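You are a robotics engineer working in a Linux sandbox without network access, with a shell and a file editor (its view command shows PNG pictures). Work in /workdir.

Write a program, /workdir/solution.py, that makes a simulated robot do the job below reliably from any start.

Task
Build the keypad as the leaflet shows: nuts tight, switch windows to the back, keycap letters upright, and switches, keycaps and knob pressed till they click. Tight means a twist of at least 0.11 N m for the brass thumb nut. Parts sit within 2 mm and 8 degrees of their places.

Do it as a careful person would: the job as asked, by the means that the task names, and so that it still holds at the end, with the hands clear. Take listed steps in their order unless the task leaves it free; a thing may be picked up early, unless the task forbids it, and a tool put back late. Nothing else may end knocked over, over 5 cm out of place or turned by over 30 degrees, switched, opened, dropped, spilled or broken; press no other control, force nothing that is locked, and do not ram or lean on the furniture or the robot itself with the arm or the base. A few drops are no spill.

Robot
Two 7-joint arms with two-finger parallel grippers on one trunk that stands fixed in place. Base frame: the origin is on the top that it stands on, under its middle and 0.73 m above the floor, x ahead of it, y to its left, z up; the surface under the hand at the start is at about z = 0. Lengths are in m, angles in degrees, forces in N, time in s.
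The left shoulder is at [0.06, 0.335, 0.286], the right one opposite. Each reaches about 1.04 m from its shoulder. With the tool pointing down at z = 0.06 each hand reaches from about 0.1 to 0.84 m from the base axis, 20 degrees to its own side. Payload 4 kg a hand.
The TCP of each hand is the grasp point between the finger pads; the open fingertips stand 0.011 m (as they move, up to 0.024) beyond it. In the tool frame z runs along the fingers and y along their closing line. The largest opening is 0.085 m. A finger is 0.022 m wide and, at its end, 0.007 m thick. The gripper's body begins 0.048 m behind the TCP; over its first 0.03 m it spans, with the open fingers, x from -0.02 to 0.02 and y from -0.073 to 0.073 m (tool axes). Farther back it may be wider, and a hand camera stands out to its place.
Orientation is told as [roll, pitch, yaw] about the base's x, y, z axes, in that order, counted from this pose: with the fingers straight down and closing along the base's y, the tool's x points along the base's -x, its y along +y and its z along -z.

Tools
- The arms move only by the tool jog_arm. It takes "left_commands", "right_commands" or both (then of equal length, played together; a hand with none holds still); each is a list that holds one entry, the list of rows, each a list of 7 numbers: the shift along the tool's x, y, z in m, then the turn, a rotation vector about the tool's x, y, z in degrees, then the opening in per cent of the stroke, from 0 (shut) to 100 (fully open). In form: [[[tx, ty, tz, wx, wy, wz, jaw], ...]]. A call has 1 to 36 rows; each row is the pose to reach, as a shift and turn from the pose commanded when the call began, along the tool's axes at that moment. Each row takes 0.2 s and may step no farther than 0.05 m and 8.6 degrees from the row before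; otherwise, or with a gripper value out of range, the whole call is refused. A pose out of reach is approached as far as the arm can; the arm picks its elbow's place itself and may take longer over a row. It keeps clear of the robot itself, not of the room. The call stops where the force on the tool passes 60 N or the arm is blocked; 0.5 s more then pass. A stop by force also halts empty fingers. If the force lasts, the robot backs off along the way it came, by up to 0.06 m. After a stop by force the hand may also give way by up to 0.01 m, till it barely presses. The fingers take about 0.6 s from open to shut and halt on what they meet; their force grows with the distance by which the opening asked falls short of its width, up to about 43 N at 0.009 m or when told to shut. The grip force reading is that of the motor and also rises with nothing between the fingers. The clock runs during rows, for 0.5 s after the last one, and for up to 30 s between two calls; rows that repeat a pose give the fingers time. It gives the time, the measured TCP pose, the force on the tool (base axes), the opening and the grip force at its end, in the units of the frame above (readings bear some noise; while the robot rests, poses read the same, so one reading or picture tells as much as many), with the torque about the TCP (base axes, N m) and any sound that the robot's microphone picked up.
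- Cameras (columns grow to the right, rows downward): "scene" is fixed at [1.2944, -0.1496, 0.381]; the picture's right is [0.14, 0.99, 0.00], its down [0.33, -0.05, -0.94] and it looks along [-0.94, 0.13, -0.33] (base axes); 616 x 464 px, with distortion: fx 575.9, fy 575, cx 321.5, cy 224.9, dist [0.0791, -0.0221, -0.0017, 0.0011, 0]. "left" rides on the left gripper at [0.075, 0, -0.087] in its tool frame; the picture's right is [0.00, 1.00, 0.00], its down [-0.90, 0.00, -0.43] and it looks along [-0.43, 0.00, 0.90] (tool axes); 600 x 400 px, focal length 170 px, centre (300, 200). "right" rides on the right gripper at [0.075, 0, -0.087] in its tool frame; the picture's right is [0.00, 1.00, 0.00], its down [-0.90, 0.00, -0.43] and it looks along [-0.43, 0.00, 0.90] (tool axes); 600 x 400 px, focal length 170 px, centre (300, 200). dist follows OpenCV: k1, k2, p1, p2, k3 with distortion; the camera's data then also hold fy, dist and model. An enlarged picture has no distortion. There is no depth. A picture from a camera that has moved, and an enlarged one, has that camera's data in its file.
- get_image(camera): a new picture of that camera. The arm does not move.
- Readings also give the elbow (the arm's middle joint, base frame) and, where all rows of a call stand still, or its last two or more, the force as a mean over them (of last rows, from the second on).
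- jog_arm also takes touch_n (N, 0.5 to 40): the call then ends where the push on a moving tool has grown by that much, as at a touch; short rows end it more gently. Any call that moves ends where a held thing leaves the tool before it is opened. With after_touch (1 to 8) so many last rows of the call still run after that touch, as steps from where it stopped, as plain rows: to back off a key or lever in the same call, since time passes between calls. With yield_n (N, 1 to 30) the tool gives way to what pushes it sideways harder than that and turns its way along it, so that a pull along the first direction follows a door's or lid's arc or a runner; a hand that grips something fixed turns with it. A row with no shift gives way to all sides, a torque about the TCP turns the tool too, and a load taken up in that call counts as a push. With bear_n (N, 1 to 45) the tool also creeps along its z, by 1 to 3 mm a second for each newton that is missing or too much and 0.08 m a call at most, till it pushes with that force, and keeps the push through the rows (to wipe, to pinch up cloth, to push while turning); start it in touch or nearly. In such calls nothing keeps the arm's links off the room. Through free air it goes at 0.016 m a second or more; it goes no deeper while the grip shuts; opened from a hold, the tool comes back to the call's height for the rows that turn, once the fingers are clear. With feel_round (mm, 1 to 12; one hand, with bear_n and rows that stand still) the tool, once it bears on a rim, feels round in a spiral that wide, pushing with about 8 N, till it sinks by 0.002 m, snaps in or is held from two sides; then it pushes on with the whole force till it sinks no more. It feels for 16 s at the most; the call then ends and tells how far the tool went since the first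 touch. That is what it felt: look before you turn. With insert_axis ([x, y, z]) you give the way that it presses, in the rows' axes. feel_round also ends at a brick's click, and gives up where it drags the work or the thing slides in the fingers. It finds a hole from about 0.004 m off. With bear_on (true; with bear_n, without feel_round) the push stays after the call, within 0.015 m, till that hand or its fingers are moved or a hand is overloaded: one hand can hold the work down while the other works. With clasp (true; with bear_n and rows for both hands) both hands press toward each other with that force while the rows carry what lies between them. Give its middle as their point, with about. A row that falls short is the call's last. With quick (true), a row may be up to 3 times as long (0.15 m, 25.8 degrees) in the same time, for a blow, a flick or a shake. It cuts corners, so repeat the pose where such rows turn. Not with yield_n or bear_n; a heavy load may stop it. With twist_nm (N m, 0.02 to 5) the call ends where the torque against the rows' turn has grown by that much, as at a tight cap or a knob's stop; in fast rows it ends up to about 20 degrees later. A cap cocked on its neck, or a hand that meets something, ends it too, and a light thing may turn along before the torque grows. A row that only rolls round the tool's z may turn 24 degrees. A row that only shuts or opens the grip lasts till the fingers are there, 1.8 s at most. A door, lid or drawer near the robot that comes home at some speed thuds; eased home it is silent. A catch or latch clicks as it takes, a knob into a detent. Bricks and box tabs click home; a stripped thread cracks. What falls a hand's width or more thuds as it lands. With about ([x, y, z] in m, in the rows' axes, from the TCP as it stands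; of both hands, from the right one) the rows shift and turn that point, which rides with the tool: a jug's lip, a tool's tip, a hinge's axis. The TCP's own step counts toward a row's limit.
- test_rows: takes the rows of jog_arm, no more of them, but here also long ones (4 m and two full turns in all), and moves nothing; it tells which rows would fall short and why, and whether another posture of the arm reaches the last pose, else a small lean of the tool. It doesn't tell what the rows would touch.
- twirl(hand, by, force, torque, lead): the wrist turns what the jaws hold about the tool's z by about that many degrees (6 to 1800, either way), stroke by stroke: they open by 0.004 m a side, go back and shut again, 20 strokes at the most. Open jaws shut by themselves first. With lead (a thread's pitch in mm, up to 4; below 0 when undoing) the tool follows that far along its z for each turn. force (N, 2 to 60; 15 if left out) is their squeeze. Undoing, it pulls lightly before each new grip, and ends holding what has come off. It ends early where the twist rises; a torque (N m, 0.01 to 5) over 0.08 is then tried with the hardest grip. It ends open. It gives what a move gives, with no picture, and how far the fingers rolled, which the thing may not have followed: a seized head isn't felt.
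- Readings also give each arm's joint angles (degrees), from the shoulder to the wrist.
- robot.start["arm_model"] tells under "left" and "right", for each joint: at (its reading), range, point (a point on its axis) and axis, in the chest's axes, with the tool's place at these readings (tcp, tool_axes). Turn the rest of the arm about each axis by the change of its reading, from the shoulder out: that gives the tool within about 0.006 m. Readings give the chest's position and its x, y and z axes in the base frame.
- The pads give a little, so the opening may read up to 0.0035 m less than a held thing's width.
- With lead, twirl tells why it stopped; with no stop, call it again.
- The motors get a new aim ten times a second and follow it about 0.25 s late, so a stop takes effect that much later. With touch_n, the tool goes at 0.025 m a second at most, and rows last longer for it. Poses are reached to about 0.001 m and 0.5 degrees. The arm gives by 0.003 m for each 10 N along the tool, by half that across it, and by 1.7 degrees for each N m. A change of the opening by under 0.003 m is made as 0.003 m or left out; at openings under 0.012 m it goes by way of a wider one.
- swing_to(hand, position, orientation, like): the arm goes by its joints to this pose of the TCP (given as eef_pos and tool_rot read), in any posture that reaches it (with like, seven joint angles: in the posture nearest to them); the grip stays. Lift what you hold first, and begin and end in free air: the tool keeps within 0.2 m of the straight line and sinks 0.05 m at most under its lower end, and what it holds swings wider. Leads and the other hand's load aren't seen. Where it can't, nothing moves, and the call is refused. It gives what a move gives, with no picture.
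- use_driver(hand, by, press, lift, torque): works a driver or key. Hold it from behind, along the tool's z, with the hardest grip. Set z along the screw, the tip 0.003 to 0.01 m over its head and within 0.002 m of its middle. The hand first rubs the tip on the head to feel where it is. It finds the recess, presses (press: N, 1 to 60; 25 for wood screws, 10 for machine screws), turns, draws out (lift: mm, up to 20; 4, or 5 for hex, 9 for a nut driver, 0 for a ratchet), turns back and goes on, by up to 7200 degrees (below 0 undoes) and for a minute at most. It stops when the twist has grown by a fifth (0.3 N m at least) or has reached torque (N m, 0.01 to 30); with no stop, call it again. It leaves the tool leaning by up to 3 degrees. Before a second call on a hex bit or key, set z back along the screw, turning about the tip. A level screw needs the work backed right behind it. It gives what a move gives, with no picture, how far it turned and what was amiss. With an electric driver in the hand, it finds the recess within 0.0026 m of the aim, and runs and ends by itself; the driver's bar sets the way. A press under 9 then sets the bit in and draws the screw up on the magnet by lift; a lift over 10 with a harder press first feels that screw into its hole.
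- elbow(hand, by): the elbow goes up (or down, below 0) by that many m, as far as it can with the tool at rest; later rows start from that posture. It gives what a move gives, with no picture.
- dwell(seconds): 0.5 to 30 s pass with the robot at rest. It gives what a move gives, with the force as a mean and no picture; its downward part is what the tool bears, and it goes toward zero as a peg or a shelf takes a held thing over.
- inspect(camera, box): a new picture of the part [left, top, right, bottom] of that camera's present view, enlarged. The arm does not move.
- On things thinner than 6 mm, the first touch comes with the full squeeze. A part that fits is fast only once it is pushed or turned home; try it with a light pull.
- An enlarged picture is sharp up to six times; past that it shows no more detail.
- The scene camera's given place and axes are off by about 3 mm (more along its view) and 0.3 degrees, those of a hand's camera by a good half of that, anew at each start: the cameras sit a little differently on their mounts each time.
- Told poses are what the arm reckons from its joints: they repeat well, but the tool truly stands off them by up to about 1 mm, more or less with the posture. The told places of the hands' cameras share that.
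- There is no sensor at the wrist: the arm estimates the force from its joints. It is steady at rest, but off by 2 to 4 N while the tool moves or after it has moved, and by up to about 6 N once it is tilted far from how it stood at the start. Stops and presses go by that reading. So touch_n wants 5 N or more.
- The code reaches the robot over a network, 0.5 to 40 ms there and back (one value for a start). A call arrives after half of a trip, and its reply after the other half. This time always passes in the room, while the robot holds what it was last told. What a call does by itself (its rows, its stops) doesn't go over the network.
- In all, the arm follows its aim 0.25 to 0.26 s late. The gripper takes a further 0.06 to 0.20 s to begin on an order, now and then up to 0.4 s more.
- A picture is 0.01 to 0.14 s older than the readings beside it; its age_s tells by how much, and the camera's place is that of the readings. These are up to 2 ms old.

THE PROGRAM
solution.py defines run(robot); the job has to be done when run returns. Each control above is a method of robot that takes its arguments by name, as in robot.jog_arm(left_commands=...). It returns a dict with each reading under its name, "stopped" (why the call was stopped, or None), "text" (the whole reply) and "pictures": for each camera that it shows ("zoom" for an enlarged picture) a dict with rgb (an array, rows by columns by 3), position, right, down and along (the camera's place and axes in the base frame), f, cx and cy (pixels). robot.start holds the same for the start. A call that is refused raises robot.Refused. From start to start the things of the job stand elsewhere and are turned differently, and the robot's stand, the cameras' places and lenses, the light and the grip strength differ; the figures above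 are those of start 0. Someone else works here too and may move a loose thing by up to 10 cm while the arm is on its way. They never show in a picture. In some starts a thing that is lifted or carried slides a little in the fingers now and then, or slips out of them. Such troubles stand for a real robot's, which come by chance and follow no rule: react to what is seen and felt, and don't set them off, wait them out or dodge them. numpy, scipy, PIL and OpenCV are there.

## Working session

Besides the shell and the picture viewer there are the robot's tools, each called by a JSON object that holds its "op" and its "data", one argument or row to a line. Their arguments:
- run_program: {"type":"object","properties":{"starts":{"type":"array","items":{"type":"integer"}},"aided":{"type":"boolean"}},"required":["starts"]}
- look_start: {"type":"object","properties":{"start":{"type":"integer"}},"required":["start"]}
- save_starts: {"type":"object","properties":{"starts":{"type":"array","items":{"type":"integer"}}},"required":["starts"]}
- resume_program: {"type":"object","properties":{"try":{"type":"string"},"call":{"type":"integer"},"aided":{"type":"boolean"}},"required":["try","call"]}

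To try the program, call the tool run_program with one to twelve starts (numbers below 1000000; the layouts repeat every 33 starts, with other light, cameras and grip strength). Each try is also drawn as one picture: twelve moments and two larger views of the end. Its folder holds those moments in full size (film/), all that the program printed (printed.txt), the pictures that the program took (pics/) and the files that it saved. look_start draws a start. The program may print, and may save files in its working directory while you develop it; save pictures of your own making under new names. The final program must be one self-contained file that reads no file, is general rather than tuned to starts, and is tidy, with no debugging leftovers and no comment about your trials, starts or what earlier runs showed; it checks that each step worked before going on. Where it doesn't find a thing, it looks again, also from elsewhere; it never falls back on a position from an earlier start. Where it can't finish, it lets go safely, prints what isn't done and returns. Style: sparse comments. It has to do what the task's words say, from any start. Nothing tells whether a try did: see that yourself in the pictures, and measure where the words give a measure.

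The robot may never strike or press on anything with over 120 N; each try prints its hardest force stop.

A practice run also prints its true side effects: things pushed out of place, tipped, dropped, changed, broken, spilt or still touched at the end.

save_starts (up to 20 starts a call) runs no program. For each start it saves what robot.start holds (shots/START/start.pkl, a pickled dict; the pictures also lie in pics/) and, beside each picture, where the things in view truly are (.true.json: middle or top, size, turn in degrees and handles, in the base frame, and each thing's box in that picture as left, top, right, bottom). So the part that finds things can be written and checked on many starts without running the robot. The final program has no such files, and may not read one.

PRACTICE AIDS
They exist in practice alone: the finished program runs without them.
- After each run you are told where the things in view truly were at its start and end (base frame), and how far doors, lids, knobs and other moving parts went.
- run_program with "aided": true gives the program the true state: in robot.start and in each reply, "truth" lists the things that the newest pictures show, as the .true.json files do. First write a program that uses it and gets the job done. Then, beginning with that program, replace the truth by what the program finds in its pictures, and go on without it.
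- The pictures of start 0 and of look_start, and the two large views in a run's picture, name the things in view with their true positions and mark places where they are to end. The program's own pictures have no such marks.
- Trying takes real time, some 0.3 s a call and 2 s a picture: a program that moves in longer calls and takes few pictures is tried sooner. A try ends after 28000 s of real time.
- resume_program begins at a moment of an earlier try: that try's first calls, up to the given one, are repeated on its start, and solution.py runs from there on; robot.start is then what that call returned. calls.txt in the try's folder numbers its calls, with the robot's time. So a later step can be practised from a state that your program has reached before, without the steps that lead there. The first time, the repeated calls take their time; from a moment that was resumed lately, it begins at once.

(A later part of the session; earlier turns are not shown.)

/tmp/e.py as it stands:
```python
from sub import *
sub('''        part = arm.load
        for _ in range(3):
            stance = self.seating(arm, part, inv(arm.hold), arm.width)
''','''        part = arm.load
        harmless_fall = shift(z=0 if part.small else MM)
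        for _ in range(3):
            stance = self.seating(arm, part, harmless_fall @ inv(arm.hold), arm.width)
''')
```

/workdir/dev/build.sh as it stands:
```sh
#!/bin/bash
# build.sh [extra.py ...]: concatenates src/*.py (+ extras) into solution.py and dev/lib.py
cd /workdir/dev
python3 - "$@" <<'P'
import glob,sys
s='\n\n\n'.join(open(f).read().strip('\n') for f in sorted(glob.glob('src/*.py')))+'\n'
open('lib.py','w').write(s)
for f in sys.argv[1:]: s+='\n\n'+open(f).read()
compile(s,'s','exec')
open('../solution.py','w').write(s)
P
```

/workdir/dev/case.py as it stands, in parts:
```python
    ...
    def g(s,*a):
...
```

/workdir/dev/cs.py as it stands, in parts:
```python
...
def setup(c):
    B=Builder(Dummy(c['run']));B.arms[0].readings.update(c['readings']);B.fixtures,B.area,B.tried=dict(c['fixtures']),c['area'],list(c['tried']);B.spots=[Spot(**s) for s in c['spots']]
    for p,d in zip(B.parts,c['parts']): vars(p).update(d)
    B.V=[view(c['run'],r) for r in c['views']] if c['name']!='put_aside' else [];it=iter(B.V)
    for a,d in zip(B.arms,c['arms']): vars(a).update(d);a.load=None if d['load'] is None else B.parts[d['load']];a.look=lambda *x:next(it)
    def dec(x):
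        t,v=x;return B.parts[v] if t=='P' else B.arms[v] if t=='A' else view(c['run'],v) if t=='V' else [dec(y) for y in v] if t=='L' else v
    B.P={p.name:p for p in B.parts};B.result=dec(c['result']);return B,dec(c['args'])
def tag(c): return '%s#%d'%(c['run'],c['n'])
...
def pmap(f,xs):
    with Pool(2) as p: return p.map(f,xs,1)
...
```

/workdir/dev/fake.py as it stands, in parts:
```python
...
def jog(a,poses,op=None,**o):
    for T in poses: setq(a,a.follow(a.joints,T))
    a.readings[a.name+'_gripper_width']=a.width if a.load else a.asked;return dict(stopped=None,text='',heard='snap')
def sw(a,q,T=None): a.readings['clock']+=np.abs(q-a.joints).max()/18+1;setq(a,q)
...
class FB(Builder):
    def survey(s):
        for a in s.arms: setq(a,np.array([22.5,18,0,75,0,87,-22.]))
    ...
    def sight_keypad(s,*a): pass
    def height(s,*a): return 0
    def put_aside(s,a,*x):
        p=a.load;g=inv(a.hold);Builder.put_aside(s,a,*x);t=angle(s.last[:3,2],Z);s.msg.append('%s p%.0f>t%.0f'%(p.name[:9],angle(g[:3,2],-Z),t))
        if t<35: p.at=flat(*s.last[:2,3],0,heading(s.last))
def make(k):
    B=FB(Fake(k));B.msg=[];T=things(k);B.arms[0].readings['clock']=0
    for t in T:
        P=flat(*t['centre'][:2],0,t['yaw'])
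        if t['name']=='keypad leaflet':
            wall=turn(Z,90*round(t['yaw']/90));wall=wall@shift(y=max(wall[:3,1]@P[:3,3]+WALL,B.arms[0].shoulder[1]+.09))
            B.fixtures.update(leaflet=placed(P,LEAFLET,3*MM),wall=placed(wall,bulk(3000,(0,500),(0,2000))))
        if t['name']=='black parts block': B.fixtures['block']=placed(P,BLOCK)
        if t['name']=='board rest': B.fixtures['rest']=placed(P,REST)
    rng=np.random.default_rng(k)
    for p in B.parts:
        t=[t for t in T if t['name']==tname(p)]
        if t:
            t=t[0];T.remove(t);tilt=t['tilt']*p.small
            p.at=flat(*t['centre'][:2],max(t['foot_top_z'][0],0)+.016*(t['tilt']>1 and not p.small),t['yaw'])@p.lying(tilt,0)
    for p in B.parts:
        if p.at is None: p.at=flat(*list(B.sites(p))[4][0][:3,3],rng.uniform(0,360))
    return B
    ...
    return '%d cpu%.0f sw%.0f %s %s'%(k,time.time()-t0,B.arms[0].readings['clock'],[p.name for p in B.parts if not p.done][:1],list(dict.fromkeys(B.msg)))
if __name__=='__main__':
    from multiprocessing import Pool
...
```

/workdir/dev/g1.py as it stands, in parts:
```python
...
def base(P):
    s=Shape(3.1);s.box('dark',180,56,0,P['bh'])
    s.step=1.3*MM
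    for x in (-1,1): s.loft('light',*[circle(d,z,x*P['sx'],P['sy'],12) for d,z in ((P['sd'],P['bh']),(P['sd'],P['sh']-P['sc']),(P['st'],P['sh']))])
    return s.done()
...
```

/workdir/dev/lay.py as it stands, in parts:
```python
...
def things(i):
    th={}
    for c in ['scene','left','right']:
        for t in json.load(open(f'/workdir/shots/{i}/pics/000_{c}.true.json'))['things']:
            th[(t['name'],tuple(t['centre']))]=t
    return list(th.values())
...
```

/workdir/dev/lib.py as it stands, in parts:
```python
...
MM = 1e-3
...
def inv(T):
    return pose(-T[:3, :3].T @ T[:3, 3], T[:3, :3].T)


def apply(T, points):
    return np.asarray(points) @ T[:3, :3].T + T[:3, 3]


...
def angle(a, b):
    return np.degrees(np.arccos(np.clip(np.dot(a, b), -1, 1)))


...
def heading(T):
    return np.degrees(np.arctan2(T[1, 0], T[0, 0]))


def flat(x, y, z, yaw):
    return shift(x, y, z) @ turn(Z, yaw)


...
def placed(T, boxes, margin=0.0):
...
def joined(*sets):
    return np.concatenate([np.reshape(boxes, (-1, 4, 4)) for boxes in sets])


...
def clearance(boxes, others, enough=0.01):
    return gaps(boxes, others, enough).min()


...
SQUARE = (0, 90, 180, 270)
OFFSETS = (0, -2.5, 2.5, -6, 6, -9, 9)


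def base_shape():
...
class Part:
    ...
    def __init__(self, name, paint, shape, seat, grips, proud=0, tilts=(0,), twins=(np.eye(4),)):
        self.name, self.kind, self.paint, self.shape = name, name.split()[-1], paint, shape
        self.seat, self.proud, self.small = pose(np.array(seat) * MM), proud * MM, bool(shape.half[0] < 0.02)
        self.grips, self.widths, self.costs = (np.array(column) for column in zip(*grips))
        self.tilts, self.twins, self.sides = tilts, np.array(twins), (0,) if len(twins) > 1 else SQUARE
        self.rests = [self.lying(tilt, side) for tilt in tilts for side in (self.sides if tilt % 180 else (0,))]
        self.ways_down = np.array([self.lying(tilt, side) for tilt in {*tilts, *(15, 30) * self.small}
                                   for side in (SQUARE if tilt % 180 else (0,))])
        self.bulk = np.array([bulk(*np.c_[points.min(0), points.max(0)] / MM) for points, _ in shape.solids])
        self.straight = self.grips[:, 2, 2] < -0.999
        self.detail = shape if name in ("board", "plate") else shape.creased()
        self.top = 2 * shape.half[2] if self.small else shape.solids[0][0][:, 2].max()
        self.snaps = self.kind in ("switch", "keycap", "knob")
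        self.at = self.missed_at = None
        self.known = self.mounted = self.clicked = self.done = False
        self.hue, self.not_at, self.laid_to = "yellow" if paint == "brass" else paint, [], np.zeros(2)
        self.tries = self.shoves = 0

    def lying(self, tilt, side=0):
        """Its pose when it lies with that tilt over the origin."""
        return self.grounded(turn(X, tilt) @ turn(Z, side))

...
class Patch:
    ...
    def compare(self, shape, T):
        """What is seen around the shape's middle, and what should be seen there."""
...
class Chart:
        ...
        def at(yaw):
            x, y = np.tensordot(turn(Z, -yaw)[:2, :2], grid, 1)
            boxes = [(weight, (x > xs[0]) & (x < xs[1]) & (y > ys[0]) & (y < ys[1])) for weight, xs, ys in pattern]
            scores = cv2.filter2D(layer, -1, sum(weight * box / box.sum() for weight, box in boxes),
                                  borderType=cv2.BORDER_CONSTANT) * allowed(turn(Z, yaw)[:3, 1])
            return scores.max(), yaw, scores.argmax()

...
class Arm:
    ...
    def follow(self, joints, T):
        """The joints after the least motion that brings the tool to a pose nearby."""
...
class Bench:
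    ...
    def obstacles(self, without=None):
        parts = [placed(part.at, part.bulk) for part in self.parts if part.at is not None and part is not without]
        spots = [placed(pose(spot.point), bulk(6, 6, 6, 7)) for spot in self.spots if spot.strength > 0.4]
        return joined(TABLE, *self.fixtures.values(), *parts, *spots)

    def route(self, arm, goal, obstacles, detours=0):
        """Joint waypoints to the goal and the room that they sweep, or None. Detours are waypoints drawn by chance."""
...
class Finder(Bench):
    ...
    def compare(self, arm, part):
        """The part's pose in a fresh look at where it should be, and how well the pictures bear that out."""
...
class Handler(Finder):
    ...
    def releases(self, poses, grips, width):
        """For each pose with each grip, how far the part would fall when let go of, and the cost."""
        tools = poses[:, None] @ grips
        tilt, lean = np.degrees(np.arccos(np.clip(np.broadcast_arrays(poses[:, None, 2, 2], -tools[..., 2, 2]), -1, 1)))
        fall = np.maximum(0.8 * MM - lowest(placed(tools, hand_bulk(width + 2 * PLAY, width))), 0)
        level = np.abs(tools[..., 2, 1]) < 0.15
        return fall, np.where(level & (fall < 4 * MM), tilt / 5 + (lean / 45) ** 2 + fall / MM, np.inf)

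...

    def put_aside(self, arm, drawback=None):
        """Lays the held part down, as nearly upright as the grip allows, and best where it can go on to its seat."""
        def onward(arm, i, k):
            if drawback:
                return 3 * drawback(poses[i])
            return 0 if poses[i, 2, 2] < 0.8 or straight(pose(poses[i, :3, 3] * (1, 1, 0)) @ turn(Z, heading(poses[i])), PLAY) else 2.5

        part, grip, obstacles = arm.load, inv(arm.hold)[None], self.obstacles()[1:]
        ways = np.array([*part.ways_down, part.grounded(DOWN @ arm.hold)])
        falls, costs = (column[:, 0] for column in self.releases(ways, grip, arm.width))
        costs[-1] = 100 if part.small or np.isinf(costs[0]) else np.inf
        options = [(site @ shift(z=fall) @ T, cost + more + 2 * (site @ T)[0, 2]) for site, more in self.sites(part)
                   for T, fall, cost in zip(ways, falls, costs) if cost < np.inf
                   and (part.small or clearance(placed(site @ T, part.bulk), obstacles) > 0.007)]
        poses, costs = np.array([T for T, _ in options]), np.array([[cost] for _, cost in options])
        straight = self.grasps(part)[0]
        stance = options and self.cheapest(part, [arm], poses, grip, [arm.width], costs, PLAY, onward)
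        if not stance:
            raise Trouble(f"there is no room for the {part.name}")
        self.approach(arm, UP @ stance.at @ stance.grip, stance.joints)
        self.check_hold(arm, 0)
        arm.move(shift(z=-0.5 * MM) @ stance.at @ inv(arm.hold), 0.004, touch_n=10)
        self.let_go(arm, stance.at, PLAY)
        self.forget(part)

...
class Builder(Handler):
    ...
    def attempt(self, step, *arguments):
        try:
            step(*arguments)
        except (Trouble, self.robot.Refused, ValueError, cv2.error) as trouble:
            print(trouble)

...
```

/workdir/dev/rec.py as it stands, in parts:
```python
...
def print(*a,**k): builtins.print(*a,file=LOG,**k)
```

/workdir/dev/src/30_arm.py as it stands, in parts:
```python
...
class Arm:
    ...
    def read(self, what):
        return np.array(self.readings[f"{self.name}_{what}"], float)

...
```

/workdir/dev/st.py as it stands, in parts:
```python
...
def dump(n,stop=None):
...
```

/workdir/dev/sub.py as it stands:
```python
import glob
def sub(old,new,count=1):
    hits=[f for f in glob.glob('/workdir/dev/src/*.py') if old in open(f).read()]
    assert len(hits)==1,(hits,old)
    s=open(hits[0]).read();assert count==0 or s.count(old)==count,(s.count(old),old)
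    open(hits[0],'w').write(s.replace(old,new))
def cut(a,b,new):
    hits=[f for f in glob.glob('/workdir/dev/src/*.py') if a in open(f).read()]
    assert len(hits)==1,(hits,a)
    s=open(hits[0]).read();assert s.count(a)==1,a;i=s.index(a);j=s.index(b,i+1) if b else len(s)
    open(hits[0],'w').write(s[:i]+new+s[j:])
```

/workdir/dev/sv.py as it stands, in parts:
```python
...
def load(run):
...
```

```bash
cd /workdir/dev; python3 - <<'E'
from sub import *
sub("""        self.ways_down = np.array([self.lying(tilt, side) for tilt in {*tilts, *(15, 30) * self.small}
                                   for side in (SQUARE if tilt % 180 else (0,))])
""","""        self.ways_down = np.array([self.lying(tilt, side) for tilt in {*tilts, *(15, 30) * self.small}
                                   for side in (SQUARE if tilt % 180 else (0,)) if (self.kind, tilt, side) not in ROLLING_BACK])
""")
sub("""OFFSETS = (0, -2.5, 2.5, -6, 6, -9, 9)
""","""OFFSETS = (0, -2.5, 2.5, -6, 6, -9, 9)
ROLLING_BACK = [("switch", 15, 0), ("switch", 30, 90)]
""")
E
bash build.sh
cat > pb.py <<'E'
from cs import *
import collections
def tilt(T): 
    u=T[2,:3];return '%.0f@%.0f'%(angle(u,Z),np.degrees(np.arctan2(-u[1],-u[0]))%360*(u[2]<.99))
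class Got(Exception): pass
def one(c):
    c={**c,'name':'put_aside'};B,args=setup(c);arm=args[0];p=arm.load
    def app(a,T,q): raise Got(T,q)
    B.approach=app
    try: B.put_aside(arm)
    except Got as g:
        T,q=g.args;goal=arm.follow(q,T);way=B.route(arm,goal,B.obstacles()) or B.route(arm,goal,B.obstacles(),100)
        return tag(c),p.kind,tilt(T@arm.hold),round(angle(T[:3,2],-Z)),np.round(q[[1,4,5]]).tolist(),way and len(way[0])
    except Trouble as e: return tag(c),p.kind,str(e),0,0,0
R=pmap(one,pickle.load(open('pa.pkl','rb')));pickle.dump(R,open(sys.argv[1],'wb'))
E
time python3 pb.py pb_new.pkl; cp lib.py lib_new.py; cp snap/53.py lib.py; python3 pb.py pb_old.pkl; cp lib_new.py lib.py
python3 - <<'E'
import pickle
A,B=pickle.load(open('/workdir/dev/pb_old.pkl','rb')),pickle.load(open('/workdir/dev/pb_new.pkl','rb'))
for a,b in zip(A,B):
    if a[2]!=b[2] or not b[5]: print(a,b[2:])
E
```

```text
('34_136#536', 'switch', '15@270', 65, [69.0, -105.0, -88.0], 2) ('30@270', 50, [65.0, -35.0, 17.0], 2)
('34_136#579', 'switch', '15@270', 65, [69.0, -105.0, -88.0], 2) ('30@270', 50, [65.0, -35.0, 17.0], 2)
('34_136#727', 'switch', '15@270', 25, [59.0, 8.0, 75.0], 2) ('0@0', 40, [62.0, 28.0, 77.0], 2)
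('34_136#748', 'switch', '15@270', 65, [69.0, -105.0, -88.0], 2) ('30@270', 50, [70.0, 15.0, 83.0], 1)
('34_136#792', 'switch', '15@270', 65, [69.0, -105.0, -88.0], 2) ('30@270', 50, [65.0, -35.0, 17.0], 2)
('34_136#835', 'switch', '15@270', 65, [69.0, -105.0, -88.0], 2) ('30@270', 50, [65.0, -35.0, 17.0], 2)
('34_136#932', 'switch', '15@0', 65, [69.0, -105.0, -88.0], 2) ('30@0', 50, [65.0, -35.0, 17.0], 2)
('34_137#607', 'keycap', '105@0', 65, [75.0, 27.0, 47.0], None) ('105@0', 65, [75.0, 27.0, 47.0], None)
('34_141#858', 'keycap', '15@180', 65, [69.0, -109.0, -88.0], 3) ('30@180', 50, [69.0, 14.0, 82.0], 1)
('34_145#542', 'switch', '15@0', 65, [65.0, 69.0, -65.0], 2) ('30@0', 50, [66.0, -22.0, 26.0], 2)
('35_0#719', 'switch', '30@180', 50, [72.0, -16.0, 86.0], 2) ('104@180', 24, [45.0, 45.0, 34.0], 1)
('35_0#740', 'switch', '30@180', 50, [72.0, -16.0, 85.0], 2) ('104@180', 24, [45.0, 45.0, 34.0], 1)
('35_0#759', 'switch', '30@180', 50, [72.0, -16.0, 86.0], 2) ('104@180', 24, [45.0, 45.0, 34.0], 1)
('35_12#555', 'switch', '15@270', 41, [52.0, -60.0, 50.0], 1) ('53@238', 0, [45.0, 0.0, 39.0], 1)
('35_12#691', 'switch', '30@180', 40, [58.0, -17.0, 56.0], 2) ('15@180', 55, [76.0, 17.0, 91.0], 1)
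('35_12#777', 'switch', '15@270', 65, [65.0, 83.0, -66.0], 2) ('30@270', 50, [62.0, -30.0, 56.0], 2)
('35_12#799', 'switch', '15@270', 65, [65.0, 84.0, -66.0], 3) ('30@270', 50, [62.0, -30.0, 56.0], 2)
('35_12#848', 'switch', '15@270', 65, [65.0, 84.0, -66.0], 3) ('30@270', 50, [62.0, -30.0, 56.0], 1)
('35_12#869', 'switch', '15@270', 65, [65.0, 84.0, -66.0], 3) ('30@270', 50, [62.0, -30.0, 56.0], 2)
('37_204#491', 'switch', '15@270', 65, [78.0, -9.0, 73.0], 2) ('30@270', 50, [62.0, -21.0, 63.0], 2)
('37_204#513', 'switch', '15@270', 65, [78.0, -9.0, 73.0], 2) ('30@270', 50, [62.0, -21.0, 63.0], 2)
('37_204#533', 'switch', '15@270', 65, [78.0, -9.0, 73.0], 2) ('30@270', 50, [62.0, -21.0, 63.0], 2)
('37_204#643', 'switch', '15@270', 65, [78.0, -9.0, 73.0], 2) ('30@270', 50, [66.0, -20.0, 28.0], 2)
('37_211#572', 'switch', '15@0', 65, [65.0, 81.0, -66.0], 2) ('30@0', 50, [66.0, -22.0, 26.0], 2)
('37_214#479', 'switch', '30@180', 50, [70.0, -24.0, 74.0], 2) ('15@180', 65, [88.0, -8.0, 100.0], 2)
('41_218#596', 'switch', '30@180', 50, [72.0, -51.0, 74.0], 1) ('104@180', 24, [44.0, 48.0, 32.0], 1)
('41_220#588', 'switch', '15@270', 65, [85.0, 37.0, 90.0], 1) ('30@270', 50, [79.0, -22.0, 89.0], 1)
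('41_220#607', 'switch', '15@270', 65, [85.0, 37.0, 90.0], 2) ('30@270', 50, [79.0, -22.0, 89.0], 1)
('41_220#628', 'switch', '15@270', 65, [85.0, 37.0, 90.0], 2) ('30@270', 50, [79.0, -22.0, 89.0], 1)
('41_220#650', 'switch', '15@270', 65, [85.0, 37.0, 90.0], 2) ('30@270', 50, [79.0, -22.0, 89.0], 1)
('41_220#670', 'switch', '15@270', 45, [76.0, -18.0, 85.0], 1) ('30@270', 30, [59.0, -7.0, 78.0], 1)
('41_223#591', 'switch', '30@180', 40, [55.0, -37.0, 34.0], 2) ('15@180', 55, [70.0, -25.0, 34.0], 2)
('41_224#430', 'switch', '15@270', 65, [65.0, 81.0, -66.0], 2) ('30@270', 50, [66.0, -22.0, 26.0], 2)
('47_244#449', 'switch', '15@0', 65, [65.0, 81.0, -66.0], 2) ('30@0', 50, [66.0, -22.0, 26.0], 2)
('49_251#553', 'switch', '30@180', 50, [67.0, 21.0, 73.0], 2) ('104@180', 24, [44.0, 49.0, 32.0], 1)
real	3m59.369s
user	7m32.752s
sys	0m0.416s
```

```bash
cd /workdir/dev; cat > rg.py <<'E'
"""regrip chains of toppled parts on the kinematic fake"""
from fake import *
import collections
def state(T):
    u=T[2,:3];return round(angle(u,Z)),int(round(np.degrees(np.arctan2(u[0],u[1]))/90)*90%360)*(u[2]<.99)
def one(seed):
    rng=np.random.default_rng(seed);B=make(seed%33);lib.print=lambda m:B.msg.append(str(m)[:40])
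    B.survey()
    kind=['switch','switch','switch','keycap','keycap','knob','nut'][seed%7];p=[q for q in B.parts if q.kind==kind][-1 if kind!='switch' else 2]
    while not B.base.done: B.base.tries+=1;B.attempt(B.advance,B.base)
    for q in B.parts[1:B.parts.index(p)]: q.mounted=q.done=True;q.at=B.base.at@q.seat
    B.base.known=True
    rest=p.rests[rng.integers(5 if kind=='switch' else 1,len(p.rests))]
    while True:
        p.at=None;T=flat(rng.uniform(.22,.65),rng.uniform(-.35,.35),0,rng.uniform(0,360))@rest
        if clearance(placed(T,p.bulk),B.obstacles()[1:])>.008: break
    p.at=T;B.msg=[state(T)];B.tried=[]
    def put(a,*x):
        Builder.put_aside(B,a,*x);t,s=state(B.last);t0=t,s
        if kind=='switch':
            t,s={(15,90):(30,0),(15,270):(30,0),(15,0):(104,0),(15,180):(104,0),(30,270):(75,270),(30,90):(104,90),(30,180):(142,180)}.get((t,s),(t,s))
        elif t<35: t=0
        if t not in p.tilts+(75,): t=p.tilts[-2]
        p.at=flat(*apply(B.last,p.shape.middle)[:2],0,heading(B.last@inv(p.lying(*t0)))+rng.normal()*5)@p.lying(t,s);B.msg.append((t,s))
    B.put_aside=put
    try:
        while not p.mounted and p.tries<10: p.tries+=1;B.attempt(B.advance,p)
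    except AssertionError as e: B.msg.append(str(e))
    return seed,kind,p.mounted,p.tries,B.msg
if __name__=='__main__':
    from multiprocessing import Pool
    R=Pool(2).map(one,range(int(sys.argv[1]),int(sys.argv[2])),1)
    for kind in ('switch','keycap','knob','nut'): print(kind,sorted(collections.Counter(r[3] for r in R if r[1]==kind).items()))
    for r in R:
        if r[3]>5 or not r[2]: print(r)
E
time python3 rg.py 0 56 2>&1 | cut -c1-300
```

```text
switch [(2, 2), (3, 10), (4, 10), (5, 2)]
keycap [(2, 10), (3, 6)]
knob [(2, 2), (3, 6)]
nut [(2, 4), (3, 4)]
real	4m54.602s
user	9m32.680s
sys	0m4.647s
```

```bash
cd /workdir/dev; python3 - <<'E'
from sub import *
sub("tilt / 5 + (lean / 45) ** 2 + fall / MM, np.inf)","tilt / 5 + (lean / 45) ** 2 + (lean / 58) ** 8 + fall / MM, np.inf)")
E
bash build.sh; time python3 rg.py 0 56 2>&1 | cut -c1-300
```

```text
switch [(2, 3), (3, 9), (4, 8), (5, 4)]
keycap [(2, 10), (3, 6)]
knob [(2, 2), (3, 6)]
nut [(2, 4), (3, 4)]
real	4m58.832s
user	9m40.020s
sys	0m4.750s
```

```bash
cd /workdir/dev; python3 - <<'E'
from sub import *
sub("tilt / 5 + (lean / 45) ** 2 + (lean / 58) ** 8 + fall / MM, np.inf)","tilt / 5 + (lean / 45) ** 2 + fall / MM, np.inf)")
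E
bash build.sh; time timeout 570 python3 fake.py 2>&1 | cut -c1-170
```

```text
0 cpu21 sw334 ['green switch'] ['Not done: green switch, yellow switch, blue switch']
1 cpu19 sw324 ['green switch'] ['Not done: green switch, yellow switch, blue switch']
2 cpu14 sw333 ['green switch'] ['right nut p20>t0', 'Not done: green switch, yellow switch, blue switch']
3 cpu21 sw362 ['green switch'] ['base p0>t0', 'Not done: green switch, yellow switch, blue switch']
4 cpu28 sw363 ['green switch'] ['base p0>t0', 'left nut p50>t0', 'Not done: green switch, yellow switch, blue switch']
5 cpu48 sw351 ['green switch'] ['base p0>t0', 'Not done: green switch, yellow switch, blue switch']
6 cpu27 sw368 ['green switch'] ['base p0>t0', 'Not done: green switch, yellow switch, blue switch']
7 cpu41 sw912 ['green switch'] ['green swi p30>t0', 'yellow sw p20>t0', 'Not done: green switch, yellow switch, blue switch']
8 cpu24 sw351 ['green switch'] ['base p0>t0', 'plate p40>t0', 'Not done: green switch, yellow switch, blue switch']
9 cpu26 sw347 ['green switch'] ['base p0>t0', 'Not done: green switch, yellow switch, blue switch']
10 cpu71 sw391 ['green switch'] ['base p10>t0', 'Not done: green switch, yellow switch, blue switch']
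11 cpu34 sw596 ['green switch'] ['green swi p20>t0', 'Not done: green switch, yellow switch, blue switch']
12 cpu19 sw364 ['green switch'] ['Not done: green switch, yellow switch, blue switch']
13 cpu20 sw381 ['green switch'] ['Not done: green switch, yellow switch, blue switch']
14 cpu19 sw337 ['green switch'] ['Not done: green switch, yellow switch, blue switch']
15 cpu19 sw360 ['green switch'] ['Not done: green switch, yellow switch, blue switch']
16 cpu20 sw342 ['green switch'] ['board p30>t0', 'plate p30>t0', 'right nut p30>t0', 'Not done: green switch, yellow switch, blue switch']
17 cpu52 sw926 ['green switch'] ['base p0>t0', 'green swi p60>t30', 'yellow sw p10>t0', 'Not done: green switch, yellow switch, blue switch']
18 cpu22 sw333 ['green switch'] ['Not done: green switch, yellow switch, blue switch']
19 cpu20 sw347 ['green switch'] ['board p30>t0', 'Not done: green switch, yellow switch, blue switch']
20 cpu29 sw367 ['green switch'] ['base p0>t0', 'right nut p30>t0', 'Not done: green switch, yellow switch, blue switch']
21 cpu19 sw403 ['green switch'] ['Not done: green switch, yellow switch, blue switch']
22 cpu27 sw381 ['green switch'] ['base p0>t0', 'board p20>t0', 'plate p20>t0', 'Not done: green switch, yellow switch, blue switch']
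23 cpu27 sw351 ['green switch'] ['base p0>t0', 'Not done: green switch, yellow switch, blue switch']
24 cpu23 sw358 ['green switch'] ['base p20>t0', 'Not done: green switch, yellow switch, blue switch']
25 cpu22 sw350 ['green switch'] ['base p0>t0', 'board p20>t0', 'Not done: green switch, yellow switch, blue switch']
26 cpu27 sw336 ['green switch'] ['base p0>t0', 'Not done: green switch, yellow switch, blue switch']
27 cpu23 sw366 ['green switch'] ['base p0>t0', 'Not done: green switch, yellow switch, blue switch']
28 cpu22 sw357 ['green switch'] ['Not done: green switch, yellow switch, blue switch']
29 cpu28 sw506 ['green switch'] ['right nut p20>t0', 'green swi p60>t30', 'Not done: green switch, yellow switch, blue switch']
30 cpu21 sw373 ['green switch'] ['Not done: green switch, yellow switch, blue switch']
31 cpu16 sw347 ['green switch'] ['Not done: green switch, yellow switch, blue switch']
32 cpu97 sw1201 ['green switch'] ['base p0>t0', 'board p40>t0', 'green swi p10>t0', 'yellow sw p10>t0', 'Not done: green switch, yellow switch, blue switch']
real	9m3.229s
user	16m17.901s
sys	0m1.125s
```

```bash
cd /workdir/dev; sed -i "s/    a.readings\[a.name+'_gripper_width'\]=a.width if a.load else a.asked;/    a.clicked=True;a.readings[a.name+'_gripper_width']=a.width if a.load else a.asked;/" fake.py; time timeout 575 python3 fake.py 2>&1 | cut -c1-190
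```

```text
multiprocessing.pool.RemoteTraceback: 
"""
Traceback (most recent call last):
  File "/workdir/dev/fake.py", line 55, in one
    try: B.survey();B.build();B.finish()
                    ~~~~~~~^^
  File "/workdir/dev/lib.py", line 2076, in build
    self.attempt(self.look_over)
    ~~~~~~~~~~~~^^^^^^^^^^^^^^^^
  File "/workdir/dev/lib.py", line 2047, in attempt
    step(*arguments)
    ~~~~^^^^^^^^^^^^
  File "/workdir/dev/lib.py", line 2065, in look_over
    T, quality = self.compare(arm, part)
                 ~~~~~~~~~~~~^^^^^^^^^^^
  File "/workdir/dev/lib.py", line 1500, in compare
    for box in self.slabs(part) if part.small else ():
               ~~~~~~~~~~^^^^^^
  File "/workdir/dev/lib.py", line 1349, in slabs
    return joined(self.fixtures["block"], self.fixtures["rest"], *[placed(p.at, p.bulk[0]) for p in large])
                  ~~~~~~~~~~~~~^^^^^^^^^
KeyError: 'block'
"""

The above exception was the direct cause of the following exception:

Traceback (most recent call last):
  File "/workdir/dev/fake.py", line 61, in <module>
    for r in Pool(2).imap(one,[int(a) for a in sys.argv[1:]] or range(33)): print(r,flush=True)
             ~~~~~~~~~~~~^^^^^^^^^^^^^^^^^^^^^^^^^^^^^^^^^^^^^^^^^^^^^^^^^
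KeyError: 'block'
real	0m18.632s
user	0m35.963s
sys	0m0.610s
```

```bash
cd /workdir/dev; python3 - <<'E'
s=open('fake.py').read()
s=s.replace("    def height(s,*a): return 0\n","    def height(s,*a): return 0\n    def compare(s,a,p): return p.at,1\n")
s=s.replace("T=things(k);B.arms","T=things(k);B.fixtures.update(block=joined([]),rest=joined([]));B.arms")
open('fake.py','w').write(s)
E
time timeout 575 python3 fake.py 2>&1 | cut -c1-190
```

```text
0 cpu16 sw281 [] ['blue swit p90>t104', 'blue swit p60>t30']
1 cpu15 sw288 [] ['blue keyc p170>t105', 'blue keyc p80>t15']
2 cpu12 sw271 [] ['right nut p20>t0']
3 cpu17 sw276 [] ['base p0>t0', 'blue swit p10>t0', 'knob p20>t0']
4 cpu26 sw360 [] ['base p0>t0', 'left nut p50>t0', 'yellow sw p120>t104', 'yellow sw p60>t30', 'red switc p60>t30', 'yellow ke p20>t0']
5 cpu51 sw357 [] ['base p0>t0', 'yellow ke p30>t0', 'the left arm has no free way', 'red keyca p170>t105', 'red keyca p80>t30']
6 cpu25 sw319 [] ['base p0>t0', 'red switc p10>t0', 'yellow ke p20>t0', 'knob p20>t0']
7 cpu15 sw281 [] ['green swi p30>t0', 'yellow sw p20>t0']
8 cpu20 sw291 [] ['base p0>t0', 'plate p40>t0']
9 cpu22 sw332 [] ['base p0>t0', 'yellow sw p10>t0', 'red keyca p10>t0', 'purple ke p160>t105', 'purple ke p80>t15']
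10 cpu66 sw344 [] ['base p10>t0', 'yellow ke p10>t0', 'red keyca p0>t0']
11 cpu18 sw290 [] ['green swi p20>t0', 'red switc p20>t0']
12 cpu13 sw279 [] []
13 cpu15 sw319 [] ['blue swit p70>t30']
14 cpu16 sw298 [] ['blue swit p40>t0', 'blue keyc p10>t0', 'red keyca p20>t0']
15 cpu14 sw308 [] ['yellow ke p60>t0']
16 cpu15 sw285 [] ['board p30>t0', 'plate p30>t0', 'right nut p30>t0']
17 cpu27 sw343 [] ['base p0>t0', 'green swi p60>t30', 'yellow sw p10>t0', 'knob p30>t0']
18 cpu18 sw283 [] ['yellow sw p40>t0', 'red switc p40>t0', 'yellow ke p30>t0']
19 cpu14 sw265 [] ['board p30>t0']
20 cpu23 sw342 [] ['base p0>t0', 'right nut p30>t0', 'purple sw p60>t0', 'blue keyc p10>t0']
21 cpu14 sw267 [] ['yellow ke p10>t0']
22 cpu21 sw286 [] ['base p0>t0', 'board p20>t0', 'plate p20>t0']
23 cpu21 sw270 [] ['base p0>t0']
24 cpu19 sw326 [] ['base p20>t0', 'purple ke p10>t0']
25 cpu18 sw287 [] ['base p0>t0', 'board p20>t0']
26 cpu23 sw316 [] ['base p0>t0', 'blue swit p100>t104', 'blue swit p60>t30', 'purple sw p20>t0']
27 cpu20 sw326 [] ['base p0>t0', 'red switc p20>t0', 'yellow ke p30>t0', 'purple ke p20>t0']
28 cpu16 sw322 [] ['green key p20>t0', 'purple ke p0>t0']
29 cpu18 sw295 [] ['right nut p20>t0', 'green swi p60>t30', 'blue swit p110>t104', 'blue swit p60>t30', 'blue keyc p0>t0']
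30 cpu16 sw282 [] ['blue keyc p10>t0']
31 cpu12 sw273 [] ['blue swit p0>t0']
32 cpu75 sw393 [] ['base p0>t0', 'board p40>t0', 'green swi p20>t0', 'yellow sw p10>t0', 'yellow ke p60>t0', 'purple ke p0>t0']
real	7m6.677s
user	12m44.007s
sys	0m4.599s
```

```bash
cd /workdir/dev; bash build.sh rec.py dbg.py case.py e.py; cp ../solution.py snap/60.py; cp -r src snap/src60; cat e.py | head -20; df -h /workdir | tail -1
```

```text
def run(robot):
    B=Builder(Rec(robot))
    try: B.build();B.finish()
    except (Exception,TimeUp): traceback.print_exc(limit=-3,file=LOG)
    finally:
        builtins.print('NOT DONE',[p.name for p in B.parts if not p.done][:2]);B.robot.save()
/dev/vda        252G   16G   67G  19% /
```

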